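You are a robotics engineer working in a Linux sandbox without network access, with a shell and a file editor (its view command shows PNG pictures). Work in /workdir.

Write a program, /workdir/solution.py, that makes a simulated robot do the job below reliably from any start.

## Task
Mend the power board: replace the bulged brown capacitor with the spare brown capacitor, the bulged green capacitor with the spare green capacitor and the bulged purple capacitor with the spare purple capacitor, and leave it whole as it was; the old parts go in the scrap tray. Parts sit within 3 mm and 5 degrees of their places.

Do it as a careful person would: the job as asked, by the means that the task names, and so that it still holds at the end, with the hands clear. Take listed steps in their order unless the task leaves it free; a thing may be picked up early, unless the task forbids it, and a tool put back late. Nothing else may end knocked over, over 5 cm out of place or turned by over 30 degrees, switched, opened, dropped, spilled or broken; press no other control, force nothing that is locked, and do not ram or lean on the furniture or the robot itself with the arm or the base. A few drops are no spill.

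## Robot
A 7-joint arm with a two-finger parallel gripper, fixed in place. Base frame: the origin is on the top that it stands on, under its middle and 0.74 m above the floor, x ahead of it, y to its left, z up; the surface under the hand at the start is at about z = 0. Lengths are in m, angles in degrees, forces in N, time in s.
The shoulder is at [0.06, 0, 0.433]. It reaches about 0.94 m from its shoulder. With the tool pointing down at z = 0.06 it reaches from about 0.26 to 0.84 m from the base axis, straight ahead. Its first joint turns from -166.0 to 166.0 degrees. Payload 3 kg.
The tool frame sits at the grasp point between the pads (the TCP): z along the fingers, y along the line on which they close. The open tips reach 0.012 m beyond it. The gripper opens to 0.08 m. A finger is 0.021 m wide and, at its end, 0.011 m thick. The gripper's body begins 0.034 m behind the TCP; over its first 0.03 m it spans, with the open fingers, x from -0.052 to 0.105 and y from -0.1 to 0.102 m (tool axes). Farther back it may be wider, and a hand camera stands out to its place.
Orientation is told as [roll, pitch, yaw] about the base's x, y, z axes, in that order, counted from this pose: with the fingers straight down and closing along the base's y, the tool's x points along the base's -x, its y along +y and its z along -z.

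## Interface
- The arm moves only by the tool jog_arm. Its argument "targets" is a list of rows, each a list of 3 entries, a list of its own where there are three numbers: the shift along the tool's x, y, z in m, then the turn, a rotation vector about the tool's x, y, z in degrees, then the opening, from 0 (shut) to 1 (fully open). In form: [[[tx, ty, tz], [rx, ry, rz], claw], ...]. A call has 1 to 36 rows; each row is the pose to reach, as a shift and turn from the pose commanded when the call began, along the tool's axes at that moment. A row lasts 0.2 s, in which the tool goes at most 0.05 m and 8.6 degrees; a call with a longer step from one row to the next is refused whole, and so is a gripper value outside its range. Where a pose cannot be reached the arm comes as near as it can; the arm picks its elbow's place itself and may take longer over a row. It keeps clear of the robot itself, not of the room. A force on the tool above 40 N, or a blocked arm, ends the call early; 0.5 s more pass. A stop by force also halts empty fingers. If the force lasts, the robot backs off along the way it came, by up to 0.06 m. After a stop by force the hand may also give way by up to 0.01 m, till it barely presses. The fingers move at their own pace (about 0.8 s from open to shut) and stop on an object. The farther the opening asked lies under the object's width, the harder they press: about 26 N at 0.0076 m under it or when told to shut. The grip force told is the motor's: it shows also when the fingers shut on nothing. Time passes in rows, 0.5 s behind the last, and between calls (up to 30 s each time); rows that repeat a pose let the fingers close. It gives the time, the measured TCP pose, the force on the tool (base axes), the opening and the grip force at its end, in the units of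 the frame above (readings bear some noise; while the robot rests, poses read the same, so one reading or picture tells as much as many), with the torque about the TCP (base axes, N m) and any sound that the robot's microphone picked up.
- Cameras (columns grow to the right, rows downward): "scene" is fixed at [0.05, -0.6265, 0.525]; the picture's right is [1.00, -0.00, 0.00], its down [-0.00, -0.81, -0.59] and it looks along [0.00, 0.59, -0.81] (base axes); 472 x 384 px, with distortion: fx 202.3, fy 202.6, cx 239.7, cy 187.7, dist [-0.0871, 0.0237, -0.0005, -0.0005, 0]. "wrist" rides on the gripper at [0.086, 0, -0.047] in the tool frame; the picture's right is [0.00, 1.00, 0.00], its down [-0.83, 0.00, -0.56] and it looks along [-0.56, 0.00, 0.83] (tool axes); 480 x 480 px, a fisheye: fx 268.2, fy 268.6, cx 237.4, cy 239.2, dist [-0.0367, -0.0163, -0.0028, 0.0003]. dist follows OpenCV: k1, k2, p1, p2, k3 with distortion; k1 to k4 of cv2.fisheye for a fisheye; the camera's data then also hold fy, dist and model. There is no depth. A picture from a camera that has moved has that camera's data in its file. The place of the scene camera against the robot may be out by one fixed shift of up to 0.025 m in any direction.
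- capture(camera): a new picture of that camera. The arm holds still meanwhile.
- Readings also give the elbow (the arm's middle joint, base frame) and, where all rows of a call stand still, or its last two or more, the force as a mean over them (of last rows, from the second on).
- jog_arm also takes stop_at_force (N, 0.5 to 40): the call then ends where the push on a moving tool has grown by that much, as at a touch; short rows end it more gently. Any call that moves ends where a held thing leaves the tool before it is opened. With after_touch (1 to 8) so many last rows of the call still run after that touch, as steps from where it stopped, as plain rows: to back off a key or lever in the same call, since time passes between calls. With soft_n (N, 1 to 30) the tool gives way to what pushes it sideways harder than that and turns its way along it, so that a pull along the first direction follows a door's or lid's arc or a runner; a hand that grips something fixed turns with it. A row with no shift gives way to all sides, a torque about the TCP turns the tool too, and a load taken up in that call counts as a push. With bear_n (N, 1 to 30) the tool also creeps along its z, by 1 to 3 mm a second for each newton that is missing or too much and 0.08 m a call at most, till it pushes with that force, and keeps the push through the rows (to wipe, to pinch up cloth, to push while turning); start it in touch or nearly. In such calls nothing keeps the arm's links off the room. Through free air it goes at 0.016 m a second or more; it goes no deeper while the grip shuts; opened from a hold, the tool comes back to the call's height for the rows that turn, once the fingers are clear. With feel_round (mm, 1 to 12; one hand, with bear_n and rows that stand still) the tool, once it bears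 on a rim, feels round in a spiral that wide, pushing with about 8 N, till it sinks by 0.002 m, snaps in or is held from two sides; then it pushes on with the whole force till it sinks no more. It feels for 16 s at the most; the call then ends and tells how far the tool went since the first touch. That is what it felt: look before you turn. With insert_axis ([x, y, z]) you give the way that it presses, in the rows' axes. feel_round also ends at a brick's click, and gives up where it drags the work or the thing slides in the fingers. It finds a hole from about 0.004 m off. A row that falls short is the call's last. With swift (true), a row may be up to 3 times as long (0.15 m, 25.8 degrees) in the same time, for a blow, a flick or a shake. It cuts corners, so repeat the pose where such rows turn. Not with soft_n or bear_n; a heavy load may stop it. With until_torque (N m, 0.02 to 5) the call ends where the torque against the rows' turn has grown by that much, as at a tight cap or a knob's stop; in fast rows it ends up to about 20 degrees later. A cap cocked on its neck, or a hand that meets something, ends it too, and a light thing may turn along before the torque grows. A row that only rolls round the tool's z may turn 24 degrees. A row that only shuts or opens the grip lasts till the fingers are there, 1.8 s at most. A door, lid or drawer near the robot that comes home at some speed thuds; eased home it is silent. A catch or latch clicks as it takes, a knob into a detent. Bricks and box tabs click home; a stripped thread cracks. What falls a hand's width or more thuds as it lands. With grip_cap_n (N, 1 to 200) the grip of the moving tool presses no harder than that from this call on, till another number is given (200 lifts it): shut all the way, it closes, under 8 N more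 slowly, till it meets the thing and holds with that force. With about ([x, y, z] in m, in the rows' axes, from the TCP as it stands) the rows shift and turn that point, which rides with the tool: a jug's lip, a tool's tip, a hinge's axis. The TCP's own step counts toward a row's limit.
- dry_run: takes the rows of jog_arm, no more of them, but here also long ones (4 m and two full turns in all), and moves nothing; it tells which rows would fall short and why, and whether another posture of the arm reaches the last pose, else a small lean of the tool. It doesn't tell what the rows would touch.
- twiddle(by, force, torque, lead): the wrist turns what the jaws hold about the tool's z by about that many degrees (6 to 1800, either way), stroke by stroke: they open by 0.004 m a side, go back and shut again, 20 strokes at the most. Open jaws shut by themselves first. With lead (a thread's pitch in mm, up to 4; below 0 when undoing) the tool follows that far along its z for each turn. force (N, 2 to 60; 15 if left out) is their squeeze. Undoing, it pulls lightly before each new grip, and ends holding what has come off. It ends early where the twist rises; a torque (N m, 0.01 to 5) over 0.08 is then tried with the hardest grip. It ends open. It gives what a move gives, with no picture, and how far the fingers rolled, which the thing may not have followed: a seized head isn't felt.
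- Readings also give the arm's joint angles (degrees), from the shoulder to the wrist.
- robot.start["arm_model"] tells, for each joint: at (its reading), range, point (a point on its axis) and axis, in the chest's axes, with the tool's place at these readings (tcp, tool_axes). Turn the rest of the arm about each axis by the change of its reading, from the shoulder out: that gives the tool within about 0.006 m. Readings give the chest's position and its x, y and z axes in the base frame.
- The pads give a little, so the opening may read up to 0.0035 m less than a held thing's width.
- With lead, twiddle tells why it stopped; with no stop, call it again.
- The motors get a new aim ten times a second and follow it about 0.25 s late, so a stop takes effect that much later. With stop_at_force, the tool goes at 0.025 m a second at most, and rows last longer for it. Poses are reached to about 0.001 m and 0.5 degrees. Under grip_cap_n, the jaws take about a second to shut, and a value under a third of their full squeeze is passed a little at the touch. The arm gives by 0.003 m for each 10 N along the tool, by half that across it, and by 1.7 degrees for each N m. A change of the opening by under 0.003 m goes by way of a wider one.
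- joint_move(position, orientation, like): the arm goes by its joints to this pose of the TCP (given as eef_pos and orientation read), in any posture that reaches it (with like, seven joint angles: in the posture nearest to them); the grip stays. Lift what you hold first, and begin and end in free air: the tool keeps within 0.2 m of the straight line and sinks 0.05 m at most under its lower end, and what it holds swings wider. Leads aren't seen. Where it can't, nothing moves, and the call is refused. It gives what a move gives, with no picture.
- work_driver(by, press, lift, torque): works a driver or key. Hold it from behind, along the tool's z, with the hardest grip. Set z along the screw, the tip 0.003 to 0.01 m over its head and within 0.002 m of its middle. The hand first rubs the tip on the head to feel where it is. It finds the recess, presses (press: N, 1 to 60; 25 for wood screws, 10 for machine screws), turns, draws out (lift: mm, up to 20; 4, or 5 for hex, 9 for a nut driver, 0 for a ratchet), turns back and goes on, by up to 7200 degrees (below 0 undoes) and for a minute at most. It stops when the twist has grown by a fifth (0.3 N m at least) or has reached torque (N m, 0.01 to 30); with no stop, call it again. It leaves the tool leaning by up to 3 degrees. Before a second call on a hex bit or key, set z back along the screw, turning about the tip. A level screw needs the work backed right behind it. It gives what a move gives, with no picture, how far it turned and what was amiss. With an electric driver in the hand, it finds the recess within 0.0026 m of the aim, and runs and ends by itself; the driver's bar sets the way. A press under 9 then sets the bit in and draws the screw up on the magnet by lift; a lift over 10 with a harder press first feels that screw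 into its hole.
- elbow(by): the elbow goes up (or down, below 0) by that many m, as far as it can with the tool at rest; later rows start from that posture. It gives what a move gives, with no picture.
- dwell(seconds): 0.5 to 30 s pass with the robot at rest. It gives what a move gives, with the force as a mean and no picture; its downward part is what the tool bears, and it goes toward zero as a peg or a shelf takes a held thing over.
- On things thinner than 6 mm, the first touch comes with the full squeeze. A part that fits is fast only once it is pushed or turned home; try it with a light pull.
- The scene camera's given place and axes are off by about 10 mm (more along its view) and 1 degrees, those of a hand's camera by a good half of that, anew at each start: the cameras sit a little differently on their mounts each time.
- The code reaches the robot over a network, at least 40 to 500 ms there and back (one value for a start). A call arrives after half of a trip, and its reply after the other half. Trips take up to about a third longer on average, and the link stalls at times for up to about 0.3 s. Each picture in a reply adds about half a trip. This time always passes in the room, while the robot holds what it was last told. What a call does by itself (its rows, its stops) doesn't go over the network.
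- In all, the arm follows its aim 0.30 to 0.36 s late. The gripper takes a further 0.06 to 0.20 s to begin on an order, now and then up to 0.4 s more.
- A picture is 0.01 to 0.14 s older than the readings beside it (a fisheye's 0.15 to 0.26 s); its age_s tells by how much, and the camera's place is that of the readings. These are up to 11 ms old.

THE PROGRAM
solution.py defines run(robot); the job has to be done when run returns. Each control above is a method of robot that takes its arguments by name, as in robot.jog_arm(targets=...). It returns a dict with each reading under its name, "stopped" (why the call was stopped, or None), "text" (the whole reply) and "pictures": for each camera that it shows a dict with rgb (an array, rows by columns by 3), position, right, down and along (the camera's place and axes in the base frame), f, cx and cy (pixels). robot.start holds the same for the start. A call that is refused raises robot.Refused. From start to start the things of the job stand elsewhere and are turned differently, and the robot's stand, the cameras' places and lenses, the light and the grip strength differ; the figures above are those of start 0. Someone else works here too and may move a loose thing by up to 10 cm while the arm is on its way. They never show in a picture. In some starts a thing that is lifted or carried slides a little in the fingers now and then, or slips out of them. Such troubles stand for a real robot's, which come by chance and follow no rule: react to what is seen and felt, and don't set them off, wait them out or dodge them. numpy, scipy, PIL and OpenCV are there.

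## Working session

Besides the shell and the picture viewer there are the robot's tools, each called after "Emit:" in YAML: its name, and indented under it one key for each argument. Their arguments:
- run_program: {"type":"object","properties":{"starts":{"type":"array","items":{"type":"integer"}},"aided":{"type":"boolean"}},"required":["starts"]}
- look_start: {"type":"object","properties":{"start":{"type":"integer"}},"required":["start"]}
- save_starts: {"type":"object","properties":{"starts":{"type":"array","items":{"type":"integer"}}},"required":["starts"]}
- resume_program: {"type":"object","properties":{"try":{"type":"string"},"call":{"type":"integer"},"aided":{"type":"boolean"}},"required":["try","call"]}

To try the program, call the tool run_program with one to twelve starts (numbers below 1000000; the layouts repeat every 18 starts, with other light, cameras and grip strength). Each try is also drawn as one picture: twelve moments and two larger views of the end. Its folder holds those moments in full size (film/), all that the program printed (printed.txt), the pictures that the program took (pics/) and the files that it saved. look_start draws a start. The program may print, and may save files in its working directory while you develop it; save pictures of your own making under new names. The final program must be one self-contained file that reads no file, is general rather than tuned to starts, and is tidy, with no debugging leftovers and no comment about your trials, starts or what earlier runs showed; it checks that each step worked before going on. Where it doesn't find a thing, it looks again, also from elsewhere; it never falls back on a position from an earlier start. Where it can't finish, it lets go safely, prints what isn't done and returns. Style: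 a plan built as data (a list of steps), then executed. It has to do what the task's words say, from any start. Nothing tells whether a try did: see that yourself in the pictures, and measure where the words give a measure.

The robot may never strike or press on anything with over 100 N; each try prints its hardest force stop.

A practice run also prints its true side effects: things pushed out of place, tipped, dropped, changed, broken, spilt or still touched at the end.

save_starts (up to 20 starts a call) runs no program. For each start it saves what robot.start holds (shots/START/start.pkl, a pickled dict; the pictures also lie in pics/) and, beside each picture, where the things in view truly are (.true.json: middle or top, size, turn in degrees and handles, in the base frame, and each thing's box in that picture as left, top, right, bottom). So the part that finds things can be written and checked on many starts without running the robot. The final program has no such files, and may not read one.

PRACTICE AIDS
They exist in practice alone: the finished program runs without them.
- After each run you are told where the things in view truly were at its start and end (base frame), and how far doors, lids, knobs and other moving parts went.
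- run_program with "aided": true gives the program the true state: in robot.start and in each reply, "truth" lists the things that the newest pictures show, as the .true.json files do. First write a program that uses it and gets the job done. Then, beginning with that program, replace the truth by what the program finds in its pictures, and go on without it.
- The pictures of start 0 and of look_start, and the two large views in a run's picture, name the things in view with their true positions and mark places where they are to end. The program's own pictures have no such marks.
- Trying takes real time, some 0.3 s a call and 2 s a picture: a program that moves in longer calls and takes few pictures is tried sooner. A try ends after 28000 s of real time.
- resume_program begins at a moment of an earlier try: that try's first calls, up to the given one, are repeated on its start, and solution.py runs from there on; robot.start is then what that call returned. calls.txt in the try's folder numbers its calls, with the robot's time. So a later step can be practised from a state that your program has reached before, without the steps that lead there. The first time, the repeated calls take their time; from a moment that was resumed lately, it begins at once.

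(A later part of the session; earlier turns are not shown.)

```bash
cd /workdir/dev; cat s5_caps.py s6_hand.py
```

```text
# --------------------------------------------------------------------------- finding capacitors

@dataclass(frozen=True)
class Kind:
    """A type of capacitor, and the two sockets that the board has for it (board frame)."""
    colour: str
    radius: float
    length: float
    pitch: float
    sockets: tuple


BROWN = Kind("brown", 0.009, 0.032, 0.0075, ((-0.030, -0.036), (-0.036, 0.009)))
GREEN = Kind("green", 0.008, 0.025, 0.0075, ((0.046, 0.002), (0.082, 0.002)))
PURPLE = Kind("purple", 0.0065, 0.021, 0.005, ((0.080, -0.036), (0.045, -0.036)))
KINDS = (BROWN, GREEN, PURPLE)
LEG = 0.006
BULGE = 0.0035
LID = 0.8
SURROUNDINGS = ("mat", "foam", "board", "tray")


def unit(vectors):
    return vectors / (np.linalg.norm(vectors, axis=-1, keepdims=True) + 1e-12)


def side_of(axis):
    """A level direction at right angles to the axis."""
    return unit(np.cross(axis, [1e-6, 0.0, 1.0]))


@dataclass
class Can:
    """A loose capacitor: its body's middle, the direction from legs to top and, if known, its stripe's heading."""
    kind: Kind
    centre: np.ndarray
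    axis: np.ndarray
    stripe: float = None

    @property
    def top(self):
        return self.centre + self.axis * self.kind.length / 2

    @property
    def standing(self):
        return abs(self.axis[2]) > 0.85

    def block(self):
        radius, half = self.kind.radius, self.kind.length / 2
        if self.standing:
            return Block(self.centre, 0.0, (radius, radius), self.centre[2] + half, rounding=radius)
        return Block(self.centre - self.axis * LEG / 2, heading_of(self.axis), (half + LEG / 2, radius),
                     self.centre[2] + radius + abs(self.axis[2]) * half)

    def outline(self, camera):
        """A mesh of points that fills the body's outline as seen from a camera's place."""
        sight = self.centre - camera
        across = unit(np.cross(self.axis, sight))
        deep = np.cross(self.axis, across) * np.sign(self.axis @ sight + 1e-9)
        angles = np.linspace(0, np.pi, 13)[:, None, None]
        ends = self.axis * self.kind.length / 2 + np.sin(angles) * deep * self.kind.radius
        return self.centre + np.cos(angles) * across * self.kind.radius + ends * np.linspace(-1, 1, 31)[:, None]

    def lid(self):
        """A mesh of points that fills the metal top."""
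        across = side_of(self.axis)
        angles = np.linspace(0, np.pi, 9)[:, None, None]
        deep = np.sin(angles) * np.cross(self.axis, across) * np.linspace(-1, 1, 9)[:, None]
        return self.top + (np.cos(angles) * across + deep) * self.kind.radius * LID


def mesh_sum(picture, image, mesh):
    """The sum of an image over the pixels that a mesh of points covers."""
    pixels = picture.pixels(mesh)
    one, other = pixels[1:, 1:] - pixels[:-1, :-1], pixels[1:, :-1] - pixels[:-1, 1:]
    areas = np.abs(one[..., 0] * other[..., 1] - one[..., 1] * other[..., 0]) / 2
    return (picture.read(image, (pixels[1:, 1:] + pixels[:-1, :-1]) / 2) * areas).sum()


@lru_cache(maxsize=30)
def evidence_for(picture, kind):
    """How well each pixel suits a body of this kind (-1 to 1), and how much better it suits its metal top."""
    around = picture.mask(*SURROUNDINGS)
    sleeve, grey = picture.mask(kind.colour) & ~picture.mask("foam"), picture.mask("metal")
    images = np.select([sleeve, around, grey], [1.0, -1.0, 0.3]), 0.7 * grey - 1.0 * sleeve
    return [cv2.GaussianBlur(image.astype(np.float32), (0, 0), 1.0) for image in images]


def blobs(mask):
    """The pixel positions of each patch in a mask, thin lines left out."""
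    count, labels = cv2.connectedComponents(cv2.morphologyEx(mask.astype(np.uint8), cv2.MORPH_OPEN, np.ones((4, 4))))
    pixels = np.argwhere(labels)
    return [pixels[labels[labels > 0] == label, ::-1] for label in range(1, count)]


def leads(pictures, kind, allowed, height=0.0):
    """Allowed places where something small lies on a surface of this height, the likeliest for the kind first."""
    found = []
    for picture in pictures:
        odd = picture.clear & ~picture.mask(*SURROUNDINGS)
        odd[odd] = allowed(picture.on_plane(picture.grid[odd], height))
        sleeve = picture.mask(kind.colour) & odd
        for pixels in blobs(odd) + blobs(sleeve):
            point = picture.on_plane(pixels.mean(0), height + kind.radius)
            scale = picture.camera.focal[0] / np.linalg.norm(point - picture.position)
            spread = np.sqrt(np.linalg.eigvalsh(np.cov(pixels.T))) / scale
            if spread[0] > 0.0016 and spread[1] < 0.025:
                share = sleeve[pixels[:, 1], pixels[:, 0]].sum() / (2 * kind.radius * kind.length * scale ** 2)
                found.append((0.1 + min(share, 1.0) * min(0.012 / spread[1], 1.0) ** 2, point))
    found.sort(key=lambda lead: -lead[0] - sum(merit for merit, point in found if apart(point, lead[1]) < 0.02))
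    points = [point for _, point in found]
    return [point for k, point in enumerate(points) if all(apart(point, earlier) > 0.015 for earlier in points[:k])]


def fit_can(pictures, guesses):
    """The body that covers its colours in the pictures best, and how well it does (1 at the most)."""
    evidence = [evidence_for(picture, guesses[0].kind) for picture in pictures]

    def score(can):
        return sum(mesh_sum(picture, body, can.outline(picture.position))
                   + (mesh_sum(picture, lid, can.lid()) if can.standing else 0.0)
                   for picture, (body, lid) in zip(pictures, evidence))

    def polished(can):
        def moved(change):
            shift = np.append(change[:2], change[3] * (len(pictures) > 1)) / 1000
            return replace(can, centre=can.centre + shift, axis=turn("z", 5 * change[2]) @ can.axis)

        result = minimize(lambda change: change[3] ** 2 - score(moved(change)), np.zeros(4), method="Nelder-Mead",
                          options=dict(initial_simplex=3 * np.eye(5, 4), xatol=0.1, fatol=0.5))
        return moved(result.x)

    ranked = sorted(guesses, key=score, reverse=True)
    lying, standing = ([can for can in ranked if can.standing == flag] for flag in (False, True))
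    can = max(map(polished, lying[:2] + standing[:2]), key=score)
    area, sleeve = np.array([[mesh_sum(picture, image, can.outline(picture.position)) + 1e-3
                              for image in (np.ones(body.shape), body > 0.6)]
                             for picture, (body, _) in zip(pictures, evidence)]).T
    return can, min(score(can) / area.sum(), 2.5 * (sleeve / (area + 1)).max())


def ways_to_rest(kind, picture, point, heights):
    """Bodies lying or standing on surfaces of these heights that would show where the point does."""
    pixel = picture.pixels(point)
    ways = [(kind.radius, level(heading)) for heading in range(0, 180, 20)] + [(kind.length / 2, UP)]
    return [Can(kind, picture.on_plane(pixel, height + rise), axis) for height in heights for rise, axis in ways]


def leg_evidence(pictures, can):
    """How clearly a pair of thin, bright legs shows beyond the end that the axis points away from."""
    side = side_of(can.axis)
    rolls = np.radians(np.arange(0, 180, 15))[:, None]
    pairs = (np.cos(rolls) * side + np.sin(rolls) * np.cross(can.axis, side)) * can.kind.pitch / 2
    reach = can.kind.length / 2 + np.linspace(0.0025, LEG - 0.0005, 4)[:, None]
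    points = can.centre - can.axis * reach + np.stack([pairs, -pairs], 1)[:, :, None]
    total = 0.0
    for picture in pictures:
        red = np.log(picture.rgb[..., 0] + 15)
        ridges = cv2.dilate(cv2.morphologyEx(red, cv2.MORPH_TOPHAT, np.ones((7, 7))), np.ones((3, 3)))
        total += np.sqrt(picture.sample(ridges, points).mean(2).prod(1))
    return total.max()


def right_way_round(pictures, can):
    """The same body with its axis towards its top."""
    ways = [can] if can.standing else [can, replace(can, axis=-can.axis)]
    return max(ways, key=lambda way: leg_evidence(pictures, way))


# --------------------------------------------------------------------------- tops, stripes and holes

def circle(bearings):
    return np.stack([np.cos(np.radians(bearings)), np.sin(np.radians(bearings)), 0.0 * bearings], -1)


@dataclass
class Grip:
    """How a capacitor stands in the fingers, in the tool frame: the middle of its top, its lean about the line
    on which they close, and the bearing of its stripe."""
    kind: Kind
    top: np.ndarray
    lean: float = 0.0
    roll: float = 0.0
    measured: bool = False

    @property
    def axes(self):
        """Its own axes: x towards the stripe, z from the legs to the top."""
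        return turn("y", self.lean) @ turn("z", self.roll) @ np.diag([1.0, -1.0, -1.0])

    def points(self, local):
        return self.top + local @ self.axes.T

    def tool_pose(self, foot, stripe):
        """The tool's pose that stands the body on `foot` with the stripe towards that heading."""
        axes = turn("z", stripe) @ self.axes.T
        return foot + self.kind.length * UP - axes @ self.top, axes


def step_across(picture, image, pixels):
    """How an image's values fall from a pixel inside a curve, which runs round its middle, to one outside."""
    normals = unit(np.gradient(pixels, axis=0)[:, ::-1] * [1, -1])
    normals *= np.sign((normals * (pixels - pixels.mean(0))).sum())
    return picture.read(image, pixels - normals) - picture.read(image, pixels + normals)


def lid_contrast(picture, pixels):
    """How clearly a metal top ends at this closed curve, from 0 to about 1."""
    whiteness = picture.whiteness
    inside = picture.read(whiteness, (pixels + pixels.mean(0)) / 2).mean()
    return np.sqrt(np.maximum(step_across(picture, whiteness, pixels), 0) / (inside + 25)).mean()


def foot_contrast(picture, pixels):
    """How clearly the colour changes across this arc, from 0 to about 1."""
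    change = np.linalg.norm(step_across(picture, np.sqrt(picture.smooth + 5), pixels), axis=1)
    return np.sqrt(change / 5).mean()


def best_of(score, grid, step):
    """The values that score best: the best of a grid, then polished."""
    start = np.array(max(grid, key=score), float)
    simplex = start + step * np.eye(len(start) + 1, len(start))
    return minimize(lambda values: -score(values), start, method="Nelder-Mead",
                    options=dict(initial_simplex=simplex, xatol=0.02, fatol=1e-4)).x


def locate_grip(pictures, expected):
    """The place and lean of a held capacitor from the rims of its top and foot, and how clear its top is."""
    kind = expected.kind
    lid = circle(np.arange(0, 360, 10)) * kind.radius * LID
    foot = circle(np.arange(-55, 56, 5) + expected.roll) * kind.radius - kind.length * UP

    def moved(values):
        return replace(expected, top=expected.top + np.array(values[:3]) / 1000, lean=expected.lean + values[3])

    def contrast(measure, rim, values):
        points = moved(values).points(rim)
        return np.mean([measure(picture, picture.pixels_on_tool(points)) for picture in pictures])

    def doubt(values):
        return 0.012 * np.sqrt(1 + (np.array(values) / [1.0, 1.0, 1.0, 2.0]) ** 2).sum()

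    def top_score(values):
        return contrast(lid_contrast, lid, values) - doubt(values)

    def whole_score(values):
        return top_score(values) + 0.5 * contrast(foot_contrast, foot, values)

    shifts = lattice(np.arange(-9, 10, 3), [0], np.arange(-8, 12, 0.7), [0]).reshape(-1, 4)
    first = best_of(top_score, shifts, 0.7)
    values = best_of(whole_score, [[*first[:3], lean] for lean in np.arange(-25, 25.1, 1)], 0.7)
    return moved(values), contrast(lid_contrast, lid, values)


def cross_match(picture, grip, shift):
    """How well the dark lines on a held top agree with a cross at 45 degrees to the stripe (-1 to 1)."""
    radius = grip.kind.radius * LID
    middle, *arms = picture.pixels_on_tool(grip.points(np.vstack([np.zeros(3), circle(np.array([45, 135])) * radius])))
    arms = np.array(arms) - middle
    corner = np.round(middle).astype(int) - 25
    pixels = picture.grid[corner[1]:corner[1] + 51, corner[0]:corner[0] + 51].reshape(-1, 2)
    weights = np.clip((0.8 - np.linalg.norm((pixels - middle) @ np.linalg.inv(arms), axis=1)) / 0.15, 0, 1)
    pixels, weights = pixels[weights > 0], weights[weights > 0]
    gaps = (pixels - middle - shift) @ unit(arms[:, ::-1] * [1, -1]).T
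    lines = np.exp(-gaps ** 2 / 1.6).max(1)
    x, y = ((pixels - middle) / 20).T
    shading = np.column_stack([x * 0 + 1, x, y, x * x, x * y, y * y]) * weights[:, None]
    both = np.column_stack([lines, -picture.rgb[pixels[:, 1], pixels[:, 0]].sum(1)]) * weights[:, None]
    both -= shading @ np.linalg.lstsq(shading, both, rcond=None)[0]
    return float(unit(both[:, 0]) @ unit(both[:, 1]))


def stripe_evidence(picture, grip):
    """How well the light patches on the sleeve and on its upper rim agree with the stripe's bearing."""
    def whiteness(bearing, radius, depths):
        local = circle(grip.roll - bearing + np.arange(-15, 16, 5)) * radius - np.array(depths)[:, None, None] * UP
        return np.median(picture.read(picture.whiteness, picture.pixels_on_tool(grip.points(local))))

    kind, roll = grip.kind, wrap(grip.roll)
    lid = whiteness(0, kind.radius * 0.5, [0.0]) + 10
    if abs(roll) < 50:
        depths = np.linspace(0.003, kind.length - 0.006, 8)
        plain = min(whiteness(roll + side, kind.radius, depths) for side in (-55, 55) if abs(roll + side) < 70)
        return (whiteness(roll, kind.radius, depths) - plain) / lid * 2
    rim = kind.radius * (1 + LID) / 2
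    contrast = (whiteness(roll, rim, [0.0]) - whiteness(-roll, rim, [0.0])) / lid
    return max(contrast, 0.15) if abs(roll) > 135 else contrast


def find_roll(pictures, grip, near=False):
    """The grip with its stripe's bearing: finely from the cross, the quarter from the rim or as it was."""
    def score(values):
        turned = replace(grip, roll=values[0])
        return np.mean([cross_match(picture, turned, np.array(values[1:]) / 5) for picture in pictures])

    values = best_of(score, lattice(np.arange(0, 90, 6), [0], [-5, 0, 5]).reshape(-1, 3), 2.0)
    quarters = [replace(grip, roll=grip.roll + wrap(values[0] - grip.roll, 90) + 90 * k) for k in range(1 if near else 4)]
    return max(quarters, key=lambda way: sum(stripe_evidence(picture, way) for picture in pictures)), score(values)


def lid_at(picture, kind, top):
    """For a capacitor that should stand with its top here: how far off the top shows and how clearly."""
    rim = circle(np.arange(0, 360, 10)) * kind.radius * LID

    def score(shift):
        return lid_contrast(picture, picture.pixels(top + np.append(shift, 0) / 1000 + rim))

    shift = best_of(score, lattice(*[np.arange(-6, 6.1, 1)] * 2).reshape(-1, 2), 0.5)
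    return np.linalg.norm(shift) / 1000, score(shift)


def top_tint(pictures, kind, top):
    """The tint of a capacitor's top: grey on a sound one, rust red on a bulged one."""
    disc = top + circle(np.arange(0, 360, 30)) * np.array([0.15, 0.3, 0.45])[:, None, None] * kind.radius
    tints = [picture.sample(picture.tint, disc).mean((0, 1)) for picture in pictures if picture.shows(disc).all()]
    return np.median(tints, axis=0) if tints else np.full(2, np.nan)


def find_holes(picture, middle, heading, pitch):
    """The middle of a pair of holes near where it should be, and how dark they are (0 to about 1)."""
    red = np.log(picture.smooth[..., 0] + 10)
    darkness = cv2.GaussianBlur(cv2.morphologyEx(red, cv2.MORPH_BLACKHAT, np.ones((13, 13))), (0, 0), 1.2)
    places = middle + lattice(*[np.arange(-25, 26) * 1e-4] * 2, [0.0]).reshape(-1, 3)
    holes = places + level(heading) * pitch / 2 * np.array([-1, 1])[:, None, None]
    scores = np.sqrt(picture.sample(darkness, holes).prod(0)) * picture.shows(holes).all(0)
    return places[scores.argmax()], scores.max()
```

```bash
cd /workdir/dev; cat s7_bench.py s8_eyes.py
```

```text
# --------------------------------------------------------------------------- what stands on the table

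BOARD_PARTS = [  # middle, half sizes and top of the base plate, the transformer, the heat sinks and the low parts
    ((0.0, 0.0), (0.112, 0.082), 0.007),
    ((0.004, 0.013), (0.017, 0.018), 0.057),
    ((0.0, 0.058), (0.08, 0.012), 0.063),
    ((-0.072, 0.0), (0.014, 0.052), 0.048),
]
TRAY_FLOOR = 0.004
STORE_HEIGHT = 0.14


class Bench:
    """What has been seen on the table.  Until all large things are, the space under `ceiling` counts as taken."""

    def __init__(self):
        self.table = self.leaflet = None
        self.ceiling = LEAFLET_HEIGHT + 0.015
        self.slabs, self.loose, self.emptied = {}, {}, set()

    @property
    def inward(self):
        return self.table.heading + 90

    def from_edge(self, along, depth):
        """The point on the table this far along the front edge from the robot, and this far in from it."""
        foot = self.table.local(np.zeros(3))[0]
        return self.table.world(np.array([foot - np.sign(foot) * along, depth - self.table.half[1], 0.0]))

    def socket(self, kind, index):
        return self.slabs[BOARD].world(np.array([*kind.sockets[index], 0.0]))

    def things(self, ignoring=None):
        """Blocks for all that stands on the table, but for one loose capacitor or one socket's."""
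        board, foam, tray, leaflet = self.slabs[BOARD], self.slabs[FOAM], self.slabs[TRAY], self.leaflet
        blocks = [board, foam, replace(foam, half=(0.07, 0.035), top=0.007)]
        blocks += [Block(board.world(np.array([*middle, 0])), board.heading, half, top) for middle, half, top in BOARD_PARTS]
        blocks += [Block(self.socket(kind, index), 0.0, (kind.radius,) * 2, BOARD.top + kind.length + BULGE,
                         rounding=kind.radius)
                   for kind in KINDS for index in (0, 1) if (kind, index) not in self.emptied | {ignoring}]
        for x, y in ((1, 0), (-1, 0), (0, 1), (0, -1)):
            middle = np.array([x * (tray.half[0] - 0.002), y * (tray.half[1] - 0.002), 0])
            blocks.append(replace(tray, centre=tray.world(middle), half=np.where([x, y], 0.002, tray.half)))
        for share in np.arange(8) / 8:
            blocks.append(Block(leaflet.centre + level(leaflet.heading + 90) * share * leaflet.half[1], leaflet.heading,
                                (leaflet.half[0], leaflet.half[1] * (1 - share)), leaflet.top * (share + 0.1)))
        return blocks + [can.block() for name, can in self.loose.items() if name != ignoring]

    def surroundings(self):
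        """Blocks for the table, the wall behind it and the bottles stored beside the leaflet."""
        back = self.table.local(self.leaflet.centre)[1] + self.table.half[1] if self.leaflet else 2 * self.table.half[1]
        return [self.table, Block(self.from_edge(0.7, back + 0.41), self.table.heading, (1.2, 0.3), 2.0),
                Block(self.from_edge(1.1, back + 0.1), self.table.heading, (0.42, 0.17), STORE_HEIGHT)]

    def distance(self, points):
        gaps = [block.distance(points) for block in self.surroundings() + ([] if self.ceiling else self.things())]
        return np.min(gaps + ([points[..., 2] - self.ceiling] if self.ceiling else []), axis=0)

    def finger_room(self, pose, opening, ignoring):
        """The gap between the fingers and all but what they grasp and what they stand on."""
        points = pose[0] + fingers(opening)[:, :3] @ pose[1].T + 0.003 * UP
        return min(block.distance(points).min() for block in self.things(ignoring))

    def floor_under(self, point):
        """The height of what a loose thing at this place rests on."""
        floors = ((BOARD, BOARD.top), (FOAM, FOAM.top), (TRAY, TRAY_FLOOR))
        return max([height for slab, height in floors if self.slabs[slab].distance_in_plan(point) < 0], default=0.0)

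    def within_reach(self, points):
        """Which points lie on the table between the robot, the leaflet and the end of the arm's reach."""
        return ((self.table.distance_in_plan(points) < -0.002) & (np.linalg.norm(points, axis=-1) < 0.88)
                & (self.leaflet.local(points)[..., 1] < -self.leaflet.half[1] - 0.005)
                & (ROBOT_STAND[0].distance_in_plan(points) > 0.01))

    def on_open_table(self, points):
        return (self.within_reach(points) & (self.slabs[BOARD].distance_in_plan(points) > 0.018)
                & (self.slabs[TRAY].distance_in_plan(points) > 0))


# --------------------------------------------------------------------------- looking

ALL_ROUND = np.arange(0, 360, 45)
WELL_SEEN = 0.3
OLD, SPARE = "bulged", "spare"


class Eyes:
    """Takes the pictures and keeps the bench up to date with them."""

    def __init__(self, robot, arm, bench):
        self.robot, self.arm, self.bench = robot, arm, bench
        self.camera = Camera(robot.start["pictures"]["wrist"], arm.pose)
        self.overview = []

    def picture(self):
        self.arm.rest()
        rgb = self.robot.capture(camera="wrist")["pictures"]["wrist"]["rgb"]
        return Picture(rgb, self.camera, self.arm.pose, self.arm.opening)

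    def look(self, target, distance, tilt, headings=ALL_ROUND):
        """A list with a picture of the target from one of the headings; empty if the arm gets to none."""
        sight = self.camera.offset + self.camera.axes[:, 2] * distance
        ways = [(0.0, [(target - axes @ sight, axes)]) for axes in (hand_axes(heading, tilt) for heading in headings)]
        try:
            self.arm.reach(ways)
        except NoWay:
            return []
        return [self.picture()]

    def survey(self, shift=0.0):
        """Three pictures from high above the working part of the table."""
        targets = [self.bench.from_edge(along + shift, 0.2 - shift / 2) for along in (0.48, 0.3, 0.68)]
        self.overview = [picture for target in targets
                         for picture in self.look(target, 0.45, 28, heading_of(target) + np.arange(90, 271, 45))]
        return self.overview

    # ---- the large things

    def find_large_things(self, pictures):
        bench = self.bench
        bench.table = find_table(pictures) or bench.table
        bench.table = fit_rim(pictures, MAT, bench.table, sides=((1, -1),), count=120)[0]
        bench.leaflet = find_leaflet(pictures, bench.table) or bench.leaflet
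        for slab in (BOARD, FOAM, TRAY):
            block = find_slab(pictures, slab)
            if block:
                bench.slabs[slab] = block
        return bench.leaflet is not None and len(bench.slabs) == 3

    def board_views(self, wishes=((0.25, 34, 180), (0.2, 15, 270), (0.19, 20, 90), (0.2, 0, 0), (0.17, 10, 200))):
        board = self.bench.slabs[BOARD]
        return [picture for distance, tilt, heading in wishes
                for picture in self.look(board.world(np.zeros(3)), distance, tilt,
                                         board.heading + heading + np.array([0, -20, 20]))]

    def orient_board(self, pictures):
        """Tell the board's two ends apart by where its capacitors stand."""
        def standing(board):
            return sum(top_tint(pictures, kind, board.world(np.array([*socket, kind.length])))[1] > -0.42
                       for kind in KINDS for socket in kind.sockets)

        board = self.bench.slabs[BOARD]
        self.bench.slabs[BOARD] = max(board, replace(board, heading=board.heading + 180), key=standing)

    def track(self, slab, picture):
        """Follow a slab that should be about where it was; tell whether it is."""
        block, agree = fit_rim([picture], slab, self.bench.slabs[slab])
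        there = (agree.reshape(2, 2).max(1) >= 10).all()
        if there:
            self.bench.slabs[slab] = block
        return there

    def find_again(self, slab):
        """Look for a slab that is no longer where it was."""
        last = self.bench.slabs[slab]
        for shift in (None, 0.0, 0.08):
            pictures = self.look(last.world(np.zeros(3)), 0.32, 28) if shift is None else self.survey(shift)
            block = find_slab(pictures, slab)
            if block:
                self.bench.slabs[slab] = replace(block, heading=last.heading + wrap(block.heading - last.heading, 180))
                if slab is BOARD:
                    self.orient_board(pictures)
                return
        raise Setback(f"the {slab.shade} is not to be seen")

    # ---- loose capacitors

    def could_be(self, name, can, in_tray):
        """Whether a body is none of the known ones of its colour."""
        bench, kind = self.bench, can.kind
        known = [other.centre for key, other in bench.loose.items() if key != name and other.kind == kind]
        known += [bench.socket(kind, index) for index in (0, 1) if (kind, index) not in bench.emptied]
        return ((in_tray or bench.slabs[TRAY].distance_in_plan(can.centre) > 0)
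                and all(apart(can.centre, place) > 1.6 * kind.radius for place in known))

    def inspect(self, name, point, in_tray=False):
        """Look closely, from above and from aside, for a capacitor near a point; None if it isn't there."""
        bench, kind = self.bench, name[1]
        floor = bench.floor_under(point)
        pictures = self.look(at_height(point, floor), 0.18, 34) or self.look(at_height(point, floor), 0.22, 15)
        nearby = leads(pictures, kind, lambda points: bench.within_reach(points) & (apart(points, point) < 0.13), floor)
        nearby = [lead for lead in nearby if self.could_be(name, Can(kind, lead, UP), in_tray)][:4]
        if not nearby:
            return None
        pictures += self.look(nearby[0], 0.15, 5, heading_of(self.arm.axes[:, 0]) + np.array([90, -90, 45, -45, 0]))
        for lead in nearby:
            showing = [picture for picture in pictures if picture.shows(lead)] or pictures[:1]
            heights = {bench.floor_under(lead + level(heading) * 0.015) for heading in ALL_ROUND}
            can, quality = fit_can(showing, ways_to_rest(kind, pictures[0], lead, heights))
            if quality > WELL_SEEN and self.could_be(name, can, in_tray):
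                return right_way_round(showing, can)
        return None

    def places_to_search(self, kind, near):
        """Where to look for a loose capacitor: first where it was, then wherever fresh overviews show something."""
        bench = self.bench
        yield from [near] if near is not None else leads(self.overview, kind, bench.on_open_table)[:2]
        for shift in (0.0, 0.08):
            yield from leads(self.survey(shift), kind, bench.on_open_table)[:3]
            yield from (bench.slabs[slab].world(np.zeros(3)) for slab in (BOARD, TRAY))

    def find_loose(self, name, near=None):
        self.bench.loose.pop(name, None)
        for count, point in enumerate(self.places_to_search(name[1], near)):
            can = self.inspect(name, point, in_tray=name[0] == OLD or count > 3)
            if can:
                self.bench.loose[name] = can
                return can
        raise Lost(f"the {name[0]} {name[1].colour} capacitor is not to be seen")

    def confirm(self, name):
        """Check from where the hand is that a loose capacitor still lies where it did; None if not."""
        can = self.bench.loose[name]
        seen, quality = fit_can([self.picture()], [can])
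        if quality < WELL_SEEN or apart(seen.centre, can.centre) > 0.008 or seen.axis @ can.axis < 0.94:
            return None
        self.bench.loose[name] = seen
        return seen
```

```bash
cd /workdir/dev; cat s9_job.py; cat dbg2.py data.py tr.py view.py build.sh
```

```text
# --------------------------------------------------------------------------- the work

GRIP_DEPTH = 0.003
PICK_HEIGHT = FINGER_TIP + 0.0025
LEVEL_FINGER_HEIGHT = 0.0113
EDGE_MARGIN = 0.008
HOVER = 0.045
FOAM_HOLES = (0.0, -0.04, 0.04)


def lifted(pose, rise):
    return pose[0] + rise * UP, pose[1]


def down_to(pose, rise=HOVER):
    """The way straight down to a pose."""
    return [lifted(pose, rise), pose]


class Job:
    """The steps of the plan.  Each does what is still missing, so it may be repeated after a setback."""

    def __init__(self, robot):
        self.robot, self.bench = robot, Bench()
        self.arm = Arm(robot, self.bench)
        self.eyes = Eyes(robot, self.arm, self.bench)
        self.socket = {}     # for each kind, the socket to be mended
        self.held = None     # the name (role, kind) of what is in the fingers
        self.grip = None     # how it stands there, if it is held by its top
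        self.across = None   # how it lies there (tool frame), if it is held by its side
        self.missing = {}    # where capacitors that have to be found again were last
        self.scrapped, self.seated = set(), set()

    # ---- getting to know the table

    def look_over_table(self):
        arm, bench = self.arm, self.bench
        arm.jaws = FULL_OPENING
        arm.jog(at_height(arm.position, max(arm.position[2], bench.ceiling + 0.08)))
        if bench.table is None:
            scene = self.robot.capture(camera="scene")["pictures"]["scene"]
            bench.table = find_table([Picture(scene["rgb"], Camera(scene))]) or find_table([self.eyes.picture()])
            if bench.table is None:
                raise Setback("the table's edge is not to be seen")
            arm.jog(at_height(bench.from_edge(0.52, 0.18), arm.position[2]))
        pictures = []
        for shift in (0.0, 0.08, -0.08):
            pictures += self.eyes.survey(shift)
            if pictures and self.eyes.find_large_things(pictures):
                bench.ceiling = None
                return
        raise Setback("the board, the trays and the leaflet are not all to be seen")

    def calibrate_camera(self):
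        """Find how the camera sits on the hand from the board's rim, seen from several sides."""
        bench, camera = self.bench, self.eyes.camera
        mount, pictures = (camera.offset, camera.axes), self.eyes.board_views()
        if len(pictures) < 3:
            raise Setback("the board cannot be seen from enough sides")
        board, agree = fit_rim(pictures, BOARD, bench.slabs[BOARD], (16, 8, 3, 3), calibrate=True)
        if agree.sum(1).min() < 45:
            camera.offset, camera.axes = mount
            self.eyes.find_again(BOARD)
            raise Setback("the views of the board do not agree")
        self.eyes.find_large_things(self.eyes.overview)
        bench.slabs[BOARD] = board
        self.eyes.orient_board(pictures)
        for kind in KINDS:
            rust = [top_tint(pictures, kind, bench.socket(kind, index) + kind.length * UP)[0] for index in (0, 1)]
            if not abs(rust[0] - rust[1]) > 0.12:
                raise Setback(f"it is not clear which {kind.colour} capacitor is bulged")
            self.socket[kind] = int(np.argmax(rust))

    def find_spare(self, kind):
        self.locate((SPARE, kind))

    def locate(self, name):
        return self.bench.loose.get(name) or self.eyes.find_loose(name, self.missing.get(name))

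    def mislay(self, name, point, what):
        self.bench.loose.pop(name, None)
        self.missing[name] = point
        return Setback(f"the {name[0]} {name[1].colour} capacitor {what}")

    def require_in_place(self, slab, picture):
        if not self.eyes.track(slab, picture):
            self.arm.jog(self.arm.position + 0.03 * UP)
            self.eyes.find_again(slab)
            raise Setback(f"the {slab.shade} has moved")

    # ---- holding

    def fingers_full(self, kind):
        return self.arm.jaws == 0 and abs(self.arm.opening - 2 * kind.radius + 0.001) < 0.003

    def close_on(self, name):
        self.arm.set_jaws(0.0)
        if not self.fingers_full(name[1]):
            self.arm.rest()
        if not self.fingers_full(name[1]):
            self.arm.set_jaws(max(self.arm.opening, 2 * name[1].radius) + 0.005)
            return False
        self.held = name
        self.bench.loose.pop(name, None)
        self.arm.load = spheres([0.0], [0.0], [0.006], name[1].radius)
        return True

    def hold_upright(self, grip):
        self.grip, kind = grip, grip.kind
        depths = np.linspace(kind.radius, kind.length + LEG - kind.radius, 3)[:, None]
        self.arm.load = np.column_stack([grip.points(-depths * UP), np.full(3, kind.radius)])

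    def forget_load(self):
        self.held = self.grip = self.across = None
        self.arm.load = np.zeros((0, 4))

    def let_go(self, clearance):
        self.arm.set_jaws(2 * self.held[1].radius + 2 * clearance)
        self.forget_load()

    def require_held(self):
        if self.held and not self.fingers_full(self.held[1]):
            name = self.held
            self.forget_load()
            raise self.mislay(name, self.arm.position, "has slipped out of the fingers")

    def lower(self, pose, force=4.0, step=0.005):
        """Move gently to a pose; tell whether nothing was in the way."""
        return self.arm.jog(*pose, step=step, stop_at_force=force)

    def lift(self, rise=HOVER, step=0.015):
        self.arm.jog(self.arm.position + rise * UP, step=step)
        self.require_held()

    def recover(self):
        """After a setback: take note of a lost load, and get the hand up out of what stands about."""
        self.arm.rest()
        try:
            self.require_held()
        except Setback as setback:
            print(setback)
        if self.arm.position[2] < 0.1:
            self.arm.jog(at_height(self.arm.position, min(self.arm.position[2] + HOVER, 0.1)), step=0.01)

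    # ---- picking up

    def side_grasps(self, can):
        """Tool poses, with penalties, that take a lying capacitor from above."""
        height = max(self.bench.floor_under(can.centre) + PICK_HEIGHT, can.centre[2] + 0.005)
        for heading in heading_of(can.axis) + np.array([0, 180]):
            for lean in (0, -7, 7, -14, 14):
                for along in (0.0, -0.004, 0.004, -0.008, 0.008):
                    position = at_height(can.centre + can.axis * along, height + 0.0002 * abs(lean))
                    yield abs(lean) / 4 + abs(along) * 150, (position, hand_axes(heading) @ turn("x", lean))

    def top_grasps(self, can):
        """Tool poses, with penalties, that take a standing capacitor so that it can go into its socket."""
        for roll in range(0, 360, 15 if can.stripe is not None else 30):
            grip = Grip(can.kind, np.array([0.0, 0.0, -GRIP_DEPTH]), roll=roll)
            penalty = 0.0 if can.stripe is None else self.socket_cost(grip)
            if np.isfinite(penalty):
                yield penalty, grip.tool_pose(can.top - can.kind.length * UP, can.stripe or 0.0)

    def hover_over(self, grasps, kind, ignoring):
        """Open the jaws above the best of the grasps that leave the fingers room; return that one."""
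        grasps = list(grasps)
        for clearance in (0.004, 0.0025, 0.0015):
            opening = 2 * (kind.radius + clearance)
            rooms = [self.bench.finger_room(pose, opening, ignoring) for _, pose in grasps]
            roomy = sorted(((penalty + max(0.006 - room, 0) * 500, pose) for (penalty, pose), room in zip(grasps, rooms)
                            if room > clearance / 3), key=lambda grasp: grasp[0])
            for first in range(0, len(roomy), 12):
                self.arm.set_jaws(opening)
                ways = [(penalty, down_to(pose)) for penalty, pose in roomy[first:first + 12]]
                try:
                    return ways[self.arm.reach(ways)][1][-1]
                except NoWay:
                    continue
        raise Setback(f"there is no room to grasp the {kind.colour} capacitor")

    def pick_up(self, name):
        arm, can = self.arm, self.locate(name)
        position, axes = self.hover_over(self.top_grasps(can) if can.standing else self.side_grasps(can), can.kind, name)
        seen = self.eyes.confirm(name)
        if seen is None:
            raise self.mislay(name, can.centre, "is no longer where it was")
        twist = turn("z", wrap(heading_of(seen.axis) - heading_of(can.axis)))
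        pose = seen.centre + twist @ (position - can.centre), twist @ axes
        arm.jog(*lifted(pose, HOVER - 0.015))
        self.lower(pose)
        if arm.position[2] > pose[0][2] + 0.003 or not self.close_on(name):
            raise self.mislay(name, can.centre, "could not be grasped")
        inside = (seen.centre - arm.position) @ arm.axes * [1, 0, 1]
        if seen.standing:
            self.hold_upright(Grip(can.kind, inside - can.kind.length / 2 * UP))
        else:
            self.across = Can(can.kind, inside, seen.axis @ arm.axes)
        self.lift(step=0.008)

    # ---- the old capacitor

    def take_out_old(self, kind):
        arm, bench, name, socket = self.arm, self.bench, (OLD, kind), (kind, self.socket[kind])
        if self.held == name or kind in self.scrapped:
            return
        if socket in bench.emptied:
            if bench.slabs[TRAY].distance_in_plan(self.locate(name).centre) < -0.008:
                self.scrapped.add(kind)
            else:
                self.pick_up(name)
            return
        top = bench.socket(*socket) + (kind.length - GRIP_DEPTH - 0.002) * UP
        grasps = [(0.0, (top, hand_axes(bench.slabs[BOARD].heading + heading))) for heading in range(0, 360, 15)]
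        axes = self.hover_over(grasps, kind, socket)[1]
        self.require_in_place(BOARD, self.eyes.picture())
        pose = at_height(bench.socket(*socket), top[2]), axes
        arm.jog(*lifted(pose, 0.03))
        if not self.lower(pose):
            raise Setback(f"the fingers do not get down beside the bulged {kind.colour} capacitor")
        if self.close_on(name):
            self.hold_upright(Grip(kind, (top[2] - BOARD.top - kind.length) * UP))
        arm.jog(*lifted(pose, 0.015), step=0.003)
        arm.jog(*lifted(pose, HOVER + 0.005), step=0.015)
        if self.holes_at(BOARD, kind.sockets[socket[1]], kind, self.eyes.picture()) is not None:
            bench.emptied.add(socket)
        self.require_held()
        if socket not in bench.emptied or not self.held:
            raise self.mislay(name, top, "has not come out")

    def holes_at(self, slab, place, kind, picture):
        """The middle of the open pair of holes at a place of a slab; None if they don't show."""
        self.eyes.track(slab, picture)
        block = self.bench.slabs[slab]
        middle, darkness = find_holes(picture, block.world(np.array([*place, 0.0])), block.heading, kind.pitch)
        return middle if darkness > 0.35 else None

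    def scrap_old(self, kind):
        if kind in self.scrapped:
            return
        arm, bench, name = self.arm, self.bench, (OLD, kind)

        def spot():
            tray = bench.slabs[TRAY]
            places = tray.world(lattice(np.linspace(-0.035, 0.035, 5), [-0.012, 0.0, 0.012], [0.0]).reshape(-1, 3))
            room = np.min([-tray.distance_in_plan(places) - 0.012]
                          + [can.block().distance_in_plan(places) for can in bench.loose.values()], axis=0)
            return at_height(places[room.argmax()], TRAY_FLOOR + 0.001 + below)

        below = kind.length + LEG - GRIP_DEPTH - 0.002 if self.grip else PICK_HEIGHT
        arm.reach([(0.0, down_to((spot(), hand_axes(heading)), 0.06)) for heading in ALL_ROUND])
        self.require_held()
        self.require_in_place(TRAY, self.eyes.picture())
        pose = spot(), arm.axes
        arm.jog(*lifted(pose, 0.035))
        self.require_held()
        self.lower(lifted(pose, -0.002), force=3.0)
        self.let_go(0.006)
        self.lift(0.07)
        self.missing[name] = pose[0]
        if bench.slabs[TRAY].distance_in_plan(self.locate(name).centre) > -0.005:
            raise Setback(f"the bulged {kind.colour} capacitor is not in the scrap tray")
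        self.scrapped.add(kind)

    # ---- the spare capacitor

    def take_spare(self, kind):
        if self.held is None and kind not in self.seated:
            self.pick_up((SPARE, kind))

    def level_grasp(self, top, heading):
        """The level tool pose that takes a capacitor, lying at the table's edge, by its top."""
        return at_height(top + level(heading) * GRIP_DEPTH, LEVEL_FINGER_HEIGHT + 0.001), hand_axes(heading, 90)

    def edge_places(self, kind):
        """Free places, with penalties, for the top of a capacitor at the front edge where the level hand reaches."""
        bench, places = self.bench, []
        for along in np.arange(0.2, 0.66, 0.03):
            top = bench.from_edge(along, EDGE_MARGIN)
            needed = Block(top + level(bench.inward) * 0.02, bench.inward, (0.025, kind.radius + 0.025), 0.005)
            room = min(block.distance(rim_of(needed)[0]).min() for block in bench.things())
            options = room > 0.004 and self.arm.options(down_to(self.level_grasp(top, bench.inward)), 0.03, 0.002)
            if options:
                places.append((options[0][0] + max(0.04 - room, 0) * 60, top))
        return sorted(places, key=lambda place: place[0])[:4]

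    def lay_at_edge(self):
        """Lay the capacitor that is held by its side at the front edge, with its top outward."""
        arm, bench, name, across = self.arm, self.bench, self.held, self.across
        kind, outward = across.kind, -level(bench.inward)
        axes = hand_axes(bench.inward + 180 * (across.axis[0] > 0))

        def pose(top):
            centre = at_height(top - outward * kind.length / 2, kind.radius)
            return centre - axes @ across.centre, axes

        places = self.edge_places(kind)
        top = places[arm.reach([(penalty, down_to(pose(top))) for penalty, top in places])][1]
        self.require_held()
        picture = self.eyes.picture()
        points = top + outward * EDGE_MARGIN + np.linspace(-0.08, 0.08, 30)[:, None] * level(bench.table.heading)
        pixels, _, found = rim_hits(picture, MAT, points, np.tile(outward, (30, 1)), 12)
        if found.sum() > 8:
            top = top + outward * np.median((picture.on_plane(pixels[found], 0.0) - points[found]) @ outward)
        arm.jog(*lifted(pose(top), 0.02))
        self.require_held()
        self.lower(lifted(pose(top), -0.0005), force=3.0, step=0.004)
        self.let_go(0.004)
        self.lift()
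        bench.loose[name] = Can(kind, at_height(top - outward * kind.length / 2, kind.radius), outward)
        if self.eyes.confirm(name) is None:
            raise self.mislay(name, top, "has not stayed at the edge")

    def take_by_top(self, name):
        """Grasp the capacitor at the edge with the hand level, so that it points along the fingers."""
< truncated lines 315-389 >
...se[name] = Can(kind, foot + kind.length / 2 * UP, UP, stripe)

    def plug(self, slab, places, stripes):
        """Push the legs into one of a slab's pairs of holes; return where, and the stripe's heading."""
        arm, bench, kind = self.arm, self.bench, self.grip.kind
        block = bench.slabs[slab]
        choices = [(place, stripe) for place in places for stripe in stripes]
        poses = [self.grip.tool_pose(block.world(np.array([*place, 0.0])), block.heading + stripe) for place, stripe in choices]
        crowding = [max(0.006 - bench.finger_room(pose, arm.opening + 0.008, None), 0) * 500 for pose in poses]
        place, stripe = choices[arm.reach([(penalty, down_to(pose)) for penalty, pose in zip(crowding, poses)])]
        self.require_held()
        pictures = [self.eyes.picture()]
        self.require_in_place(slab, pictures[0])
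        self.measure_grip(pictures)
        foot = bench.slabs[slab].world(np.array([*place, 0.0]))
        for twist in (0, 0, 5, -5, 10, -10):
            self.lower(self.grip.tool_pose(foot + 0.022 * UP, bench.slabs[slab].heading + stripe), force=6.0)
            pictures = pictures[-1:] * (len(pictures) == 1) + [self.eyes.picture()]
            self.measure_grip(pictures)
            foot = self.holes_at(slab, place, kind, pictures[-1])
            if foot is None:
                raise Setback(f"the holes for the {kind.colour} capacitor do not show")
            heading = bench.slabs[slab].heading + stripe
            if self.push_in(self.grip.tool_pose(foot, heading + twist), snaps=slab is BOARD):
                return foot, heading
            pictures *= 2
            self.lift(0.012, step=0.004)
        self.lift()
        self.put_down()
        raise Setback(f"the legs of the spare {kind.colour} capacitor do not go in")

    def push_in(self, pose, snaps):
        """Bring the tool down to the pose, feeling for the holes if the legs miss them; tell whether they went in."""
        arm = self.arm

        def home():
            return "snap" in arm.heard if snaps else arm.position[2] < pose[0][2] + 0.002

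        self.lower(lifted(pose, LEG + 0.003))
        self.lower(lifted(pose, -0.002), step=0.003)
        if not home():
            arm.bear_down(10, feel_round=3)
        return home()

    def seat_spare(self, kind):
        if kind in self.seated:
            return
        bench, name, socket = self.bench, self.held, (kind, self.socket[kind])
        self.plug(BOARD, [kind.sockets[socket[1]]], (180,))
        self.let_go(0.0025)
        self.lift(step=0.008)
        if not self.sits_well(kind, self.eyes.picture()):
            raise self.mislay(name, bench.socket(*socket), "does not sit in its socket")
        bench.emptied.discard(socket)
        self.seated.add(kind)

    def sits_well(self, kind, picture):
        self.eyes.track(BOARD, picture)
        top = self.bench.socket(kind, self.socket[kind]) + kind.length * UP
        offset, contrast = lid_at(picture, kind, top)
        return offset < 0.0025 and contrast > 0.3 and top_tint([picture], kind, top)[0] < 0.12

    # ---- ending

    def put_down(self):
        """Lay what is in the fingers on the table by the front edge."""
        if self.held is None:
            return
        if self.across:
            return self.lay_at_edge()
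        arm, name, grip = self.arm, self.held, self.grip
        ways = [(penalty, down_to(self.level_grasp(top, self.bench.inward))) for penalty, top in self.edge_places(grip.kind)]
        pose = ways[arm.reach(ways, margin=0.002)][1][-1]
        self.lower(lifted(pose, -0.002), force=3.0)
        self.require_held()
        self.let_go(0.005)
        self.lift()
        self.missing[name] = pose[0] + pose[1][:, 2] * 0.015

    def check_board(self):
        pictures = self.eyes.look(self.bench.slabs[BOARD].world(np.zeros(3)), 0.22, 25)
        if not pictures:
            raise Setback("the board cannot be seen")
        self.require_in_place(BOARD, pictures[0])
        for kind in KINDS:
            if not self.sits_well(kind, pictures[0]):
                raise Setback(f"the new {kind.colour} capacitor does not look seated")

    def withdraw(self):
        self.arm.jog(at_height(self.arm.position, max(self.arm.position[2], 0.15)))


# --------------------------------------------------------------------------- the plan

TRIES = 7


def stages_for(kind):
    return [
        (f"put the bulged {kind.colour} capacitor in the scrap tray", [Job.take_out_old, Job.scrap_old], (kind,)),
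        (f"seat the spare {kind.colour} capacitor",
         [Job.take_spare, Job.stand_spare_up, Job.turn_spare_for_socket, Job.seat_spare], (kind,)),
    ]


PLAN = [  # what a stage is for, its steps and their arguments; after a setback a stage begins again
    ("find the board, the trays and the leaflet", [Job.look_over_table], ()),
    ("measure the board and find the bulged capacitors", [Job.calibrate_camera], ()),
    *((f"find the spare {kind.colour} capacitor", [Job.find_spare], (kind,)) for kind in KINDS),
    *(stage for kind in KINDS for stage in stages_for(kind)),
    ("check the mended board", [Job.check_board], ()),
]


def carry_out(job, steps, arguments):
    """Do a stage's steps, again after each setback; tell whether they came off."""
    for _ in range(TRIES):
        try:
            for step in steps:
                step(job, *arguments)
            return True
        except Lost as setback:
            print(setback)
            return False
        except (Setback, job.robot.Refused) as setback:
            print(setback)
            job.recover()
    return False


def run(robot):
    job = Job(robot)
    for index, (purpose, steps, arguments) in enumerate(PLAN):
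        if not carry_out(job, steps, arguments):
            carry_out(job, [Job.put_down], ())
            print("Not done:", "; ".join(stage[0] for stage in PLAN[index:]))
            break
        print("Done:", purpose)
    job.withdraw()
import pickle as _pk, traceback as _tb, builtins as _bi
_LOG=[]; _ST={}
def _note(tag,**k): _LOG.append(('note',dict(tag=tag,**k),None))
def print(*a): _note('print',text=' '.join(map(str,a)))
class Rec:
    def __init__(s, r): s.r=r; s.start=r.start; s.Refused=r.Refused; _LOG.append(('start',{},r.start)); s.n=0
    def __getattr__(s, n):
        def f(**k):
            s.n+=1
            try: o=getattr(s.r,n)(**k)
            except s.r.Refused as e:
                _LOG.append((n,dict(k,call=s.n),'REFUSED '+str(e))); raise
            _LOG.append((n,dict(k,call=s.n),o)); return o
        return f
def _plain(x):
    if isinstance(x,Kind): return x.colour
    if isinstance(x,Slab): return x.shade
    if isinstance(x,Picture): return ('picture',getattr(x,'index',None))
    if isinstance(x,(Can,Grip,Block)): return {k:_plain(v) for k,v in x.__dict__.items()}
    if isinstance(x,(list,tuple)): return [_plain(v) for v in x[:8]]
    if isinstance(x,(int,float,str,np.ndarray,np.generic,type(None))): return x
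    return type(x).__name__
def _wrap(f,name,enter=False):
    def g(*a,**k):
        if enter: _note('enter',name=name,args=_plain(a[1:]))
        r=f(*a,**k)
        if not enter: _note('result',name=name,args=_plain(a),value=_plain(r))
        return r
    return g
for _n in 'fit_can locate_grip find_roll lid_at find_holes right_way_round find_slab'.split(): globals()[_n]=_wrap(globals()[_n],_n)
for _n in [m for m in 'pick_up lay_at_edge take_by_top stand_in_foam plug push_in put_down recover nudge'.split() if hasattr(Job,m)]: setattr(Job,_n,_wrap(getattr(Job,_n),_n,True))
for _n in 'inspect survey find_again'.split(): setattr(Eyes,_n,_wrap(getattr(Eyes,_n),_n,True))
for _s in PLAN: _s[1][:]=[_wrap(f,f.__name__,True) for f in _s[1]]
_pic=Eyes.picture
def _picture(self):
    p=_pic(self); p.index=len(_LOG)-1; _LOG[-1][1].update(offset=self.camera.offset,axes=self.camera.axes,pose=p.carrier,opening=self.arm.opening,gain=self.camera.gain); return p
Eyes.picture=_picture
_run=run
def run(robot):
    import time; t0=time.process_time()
    try: _run(Rec(robot))
    except Exception: print('CRASH',_tb.format_exc())
    finally:
        _pk.dump(_LOG,open('log.pkl','wb')); T=[k['text'] for n,k,o in _LOG if n=='note' and k['tag']=='print']
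        _bi.print(sum(t.startswith('Done') for t in T),'of',len(PLAN),'cpu',round(time.process_time()-t0),[t for t in T if not t.startswith('Done')])
import glob,pickle,os
exec(''.join(open(f'/workdir/dev/{f}').read() for f in sorted(os.listdir('/workdir/dev')) if f[0]=='s' and f[1].isdigit() and f.endswith('.py')))
from view import sheet,log
np.set_printoptions(precision=3,suppress=True,linewidth=170)
def pose_of(o): return np.array(o['eef_pos']),axes_from_angles(o['orientation'])
class D:
    def __init__(s,n=None,run=None):
        L=log(run or (f'018_start{n}' if n<2 else f'019_start{n}' if n<10 else f'020_start{n}')+'/'); s.L=L; st=s.start=L[0][2]
        s.cam=Camera(st['pictures']['wrist'],pose_of(st)); s.scam=Camera(st['pictures']['scene']); s.scene=Picture(st['pictures']['scene']['rgb'],s.scam)
        s.P={}; s.all=[]; last=st
        for i,(c,k,o) in enumerate(L):
            if c=='T': s.T=o; s.th=k['th']
            elif c=='capture' and 'wrist' in o['pictures']:
                p=Picture(o['pictures']['wrist']['rgb'],s.cam,pose_of(last),last['opening']); p.i=i; p.truth={t['name']:t for t in o.get('truth') or []}; p.raw=o['pictures']['wrist']['rgb']; s.P.setdefault(k.get('name'),[]).append(p); s.all.append(p)
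            elif isinstance(o,dict) and 'eef_pos' in o: last=o
def u8(x): return np.clip(x,0,255).astype(np.uint8)
def calibrated(n):
    import pickle
    f=f'/workdir/v/cal{n}.pkl'; d=D(n); S=d.P['survey'][:3]
    if os.path.exists(f): d.cam.offset,d.cam.axes,B=pickle.load(open(f,'rb')); B={k:Block(**v) for k,v in B.items()}
    else:
        b=fit_rim(d.P['board']+S[:2],BOARD,find_slab(S,BOARD),(16,8,3,3),True)[0]; t=fit_rim(S,MAT,find_table(S),(8,3),sides=((1,-1),),count=120)[0]
        B=dict(board=b,table=t,foam=find_slab(S,FOAM),tray=find_slab(S,TRAY),leaflet=find_leaflet(S,t))
        pickle.dump((d.cam.offset,d.cam.axes,{k:v.__dict__ for k,v in B.items()}),open(f,'wb'))
    d.B=B; return d
def bench_of(d):
    b=Bench(); B=d.B; b.table=B['table']; b.leaflet=B['leaflet']; bd=B['board']
    b.slabs={BOARD:replace(bd,heading=bd.heading+180*(abs(wrap(bd.heading-d.T['dead power board']['yaw']))>90)),FOAM:B['foam'],TRAY:B['tray']}; b.ceiling=None
    for k in KINDS:
        t=d.T[f'spare {k.colour} capacitor']; ax=UP if t['tilt']<45 else level(t['yaw']+90); b.loose[k]=Can(k,np.array(t['centre'])+ax*0.003,ax)
    return b
class Fake:
    def __init__(s,d): s.start=d.start
def shots(run):
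    """pictures of a job run by log index"""
    L=log(run); st=L[0][2]; P={}
    for i,(n,k,o) in enumerate(L):
        if n=='capture' and 'pose' in k:
            cam=Camera(st['pictures']['wrist']); cam.offset,cam.axes,cam.gain=k['offset'],k['axes'],k['gain']
            P[i]=(o,cam,k)
    class G:
        ids=list(P); log=L
        def __getitem__(s,i):
            o,cam,k=P[i]; p=Picture(o['pictures']['wrist']['rgb'],cam,k['pose'],k['opening']); p.truth={t['name']:t for t in o.get('truth') or []}; p.i=i; return p
    return G()
"""trace RUN [from] [to] : compact listing of a run's log"""
import sys,numpy as np
from view import log
np.set_printoptions(precision=1,suppress=True,linewidth=200)
def f(x):
    if isinstance(x,dict):
        if 'top' in x and 'roll' in x: return f"grip({x['top']*1000} l{x['lean']:.1f} r{x['roll']:.1f})"
        if 'axis' in x: return f"can({x['kind']} {x['centre']*1000} {'U' if abs(x['axis'][2])>.85 else round(np.degrees(np.arctan2(x['axis'][1],x['axis'][0])))})"
        if 'half' in x: return f"block({x['centre']*1000} {x['heading']:.1f})"
    if isinstance(x,np.ndarray): return str(x*1000 if x.shape==(3,) else x.shape)
    if isinstance(x,(list,tuple)): return '('+' '.join(map(f,x))+')'
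    if isinstance(x,(float,np.floating)): return f'{x:.3g}'
    return str(x)
def trace(run,a=0,b=10**9,moves=True):
    L=log(run)
    for i,(n,k,o) in enumerate(L):
        if not a<=i<=b: continue
        if n=='note':
            if k['tag']=='print': print(i,'>>>',k['text'])
            elif k['tag']=='enter': print(i,'==',k['name'],f(k['args'])[:80])
            elif k['name'] not in('right_way_round',): print(i,'   ',k['name'],f(k['value']))
        elif isinstance(o,str): print(i,n,o[:150])
        elif n=='capture': 
            if moves: print(i,'  capture')
        elif n=='dry_run':
            if o.get('would fall short'): print(i,'  dry:',o['text'][:150])
        elif n!='start' and n!='dwell' and (moves or o['stopped'] and 'as was asked' not in o['stopped'] or o.get('heard')):
            print(i,f"  c{k['call']} t{o['t']:.0f}",n[:5],{a:b for a,b in k.items() if a in('stop_at_force','bear_n','feel_round')} or '',np.array(o['eef_pos'])*1000,np.round(o['orientation']).astype(int),'F',np.array(o['contact_force']),f"op{o['opening']*1000:.1f}",o.get('heard') or '',(o['stopped'] or '')[:70])
if __name__=='__main__':
    A=[x for x in sys.argv[1:] if x!='-q']; trace(A[0],*map(int,A[1:]),moves='-q' not in sys.argv) if len(A)>1 else trace(A[0],moves='-q' not in sys.argv)
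import pickle,cv2,numpy as np,sys
def load(run): return pickle.load(open(f'/workdir/runs/{run}/shots.pkl','rb'))
def sheet(ims,out,cols=3,scale=1.0,labels=None):
    H=max(i.shape[0] for i in ims); W=max(i.shape[1] for i in ims); L=[]
    for k,i in enumerate(ims):
        c=np.zeros((H,W,3),np.uint8); i=i if i.ndim==3 else np.dstack([i]*3); c[:i.shape[0],:i.shape[1]]=i[:,:,::-1]
        if scale!=1: c=cv2.resize(c,None,fx=scale,fy=scale,interpolation=cv2.INTER_CUBIC if scale>1 else cv2.INTER_AREA)
        if labels: cv2.putText(c,str(labels[k]),(4,16),0,0.5,(0,255,255),1)
        L.append(c)
    while len(L)%cols: L.append(np.zeros_like(L[0]))
    cv2.imwrite(out,np.vstack([np.hstack(L[i:i+cols]) for i in range(0,len(L),cols)]))
def ray(pic,uv):
    K=np.array([[pic['f'],0,pic['cx']],[0,pic['fy'],pic['cy']],[0,0,1]]); uv=np.array(uv,float).reshape(-1,1,2)
    n=(cv2.fisheye.undistortPoints(uv,K,np.array(pic['dist'],float)) if pic['model']=='fisheye' else cv2.undistortPoints(uv,K,np.array(pic['dist'],float))).reshape(-1,2)
    return n[:,:1]*pic['right']+n[:,1:]*pic['down']+pic['along']
def onz(pic,uv,z):
    d=ray(pic,uv); return pic['position']+d*((z-pic['position'][2])/d[:,2:])
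def log(run):
    import glob
    return pickle.load(open((glob.glob(f'/workdir/runs/{run}/log.pkl')+glob.glob(f'/workdir/runs/{run}*/log.pkl'))[0],'rb'))
def pics(run,cam=None):
    return [(i,p['rgb']) for i,(n,k,o) in enumerate(log(run)) if n=='capture' for c,p in o['pictures'].items() if cam in (None,c)]
cd /workdir/dev
if [ "$1" = final ]; then cat s[1-9]_*.py > ../solution.py; else cat s[1-9]_*.py dbg2.py $1 > ../solution.py; fi
python -c "import ast;ast.parse(open('../solution.py').read());exec(open('../solution.py').read())"; wc -l ../solution.py
```

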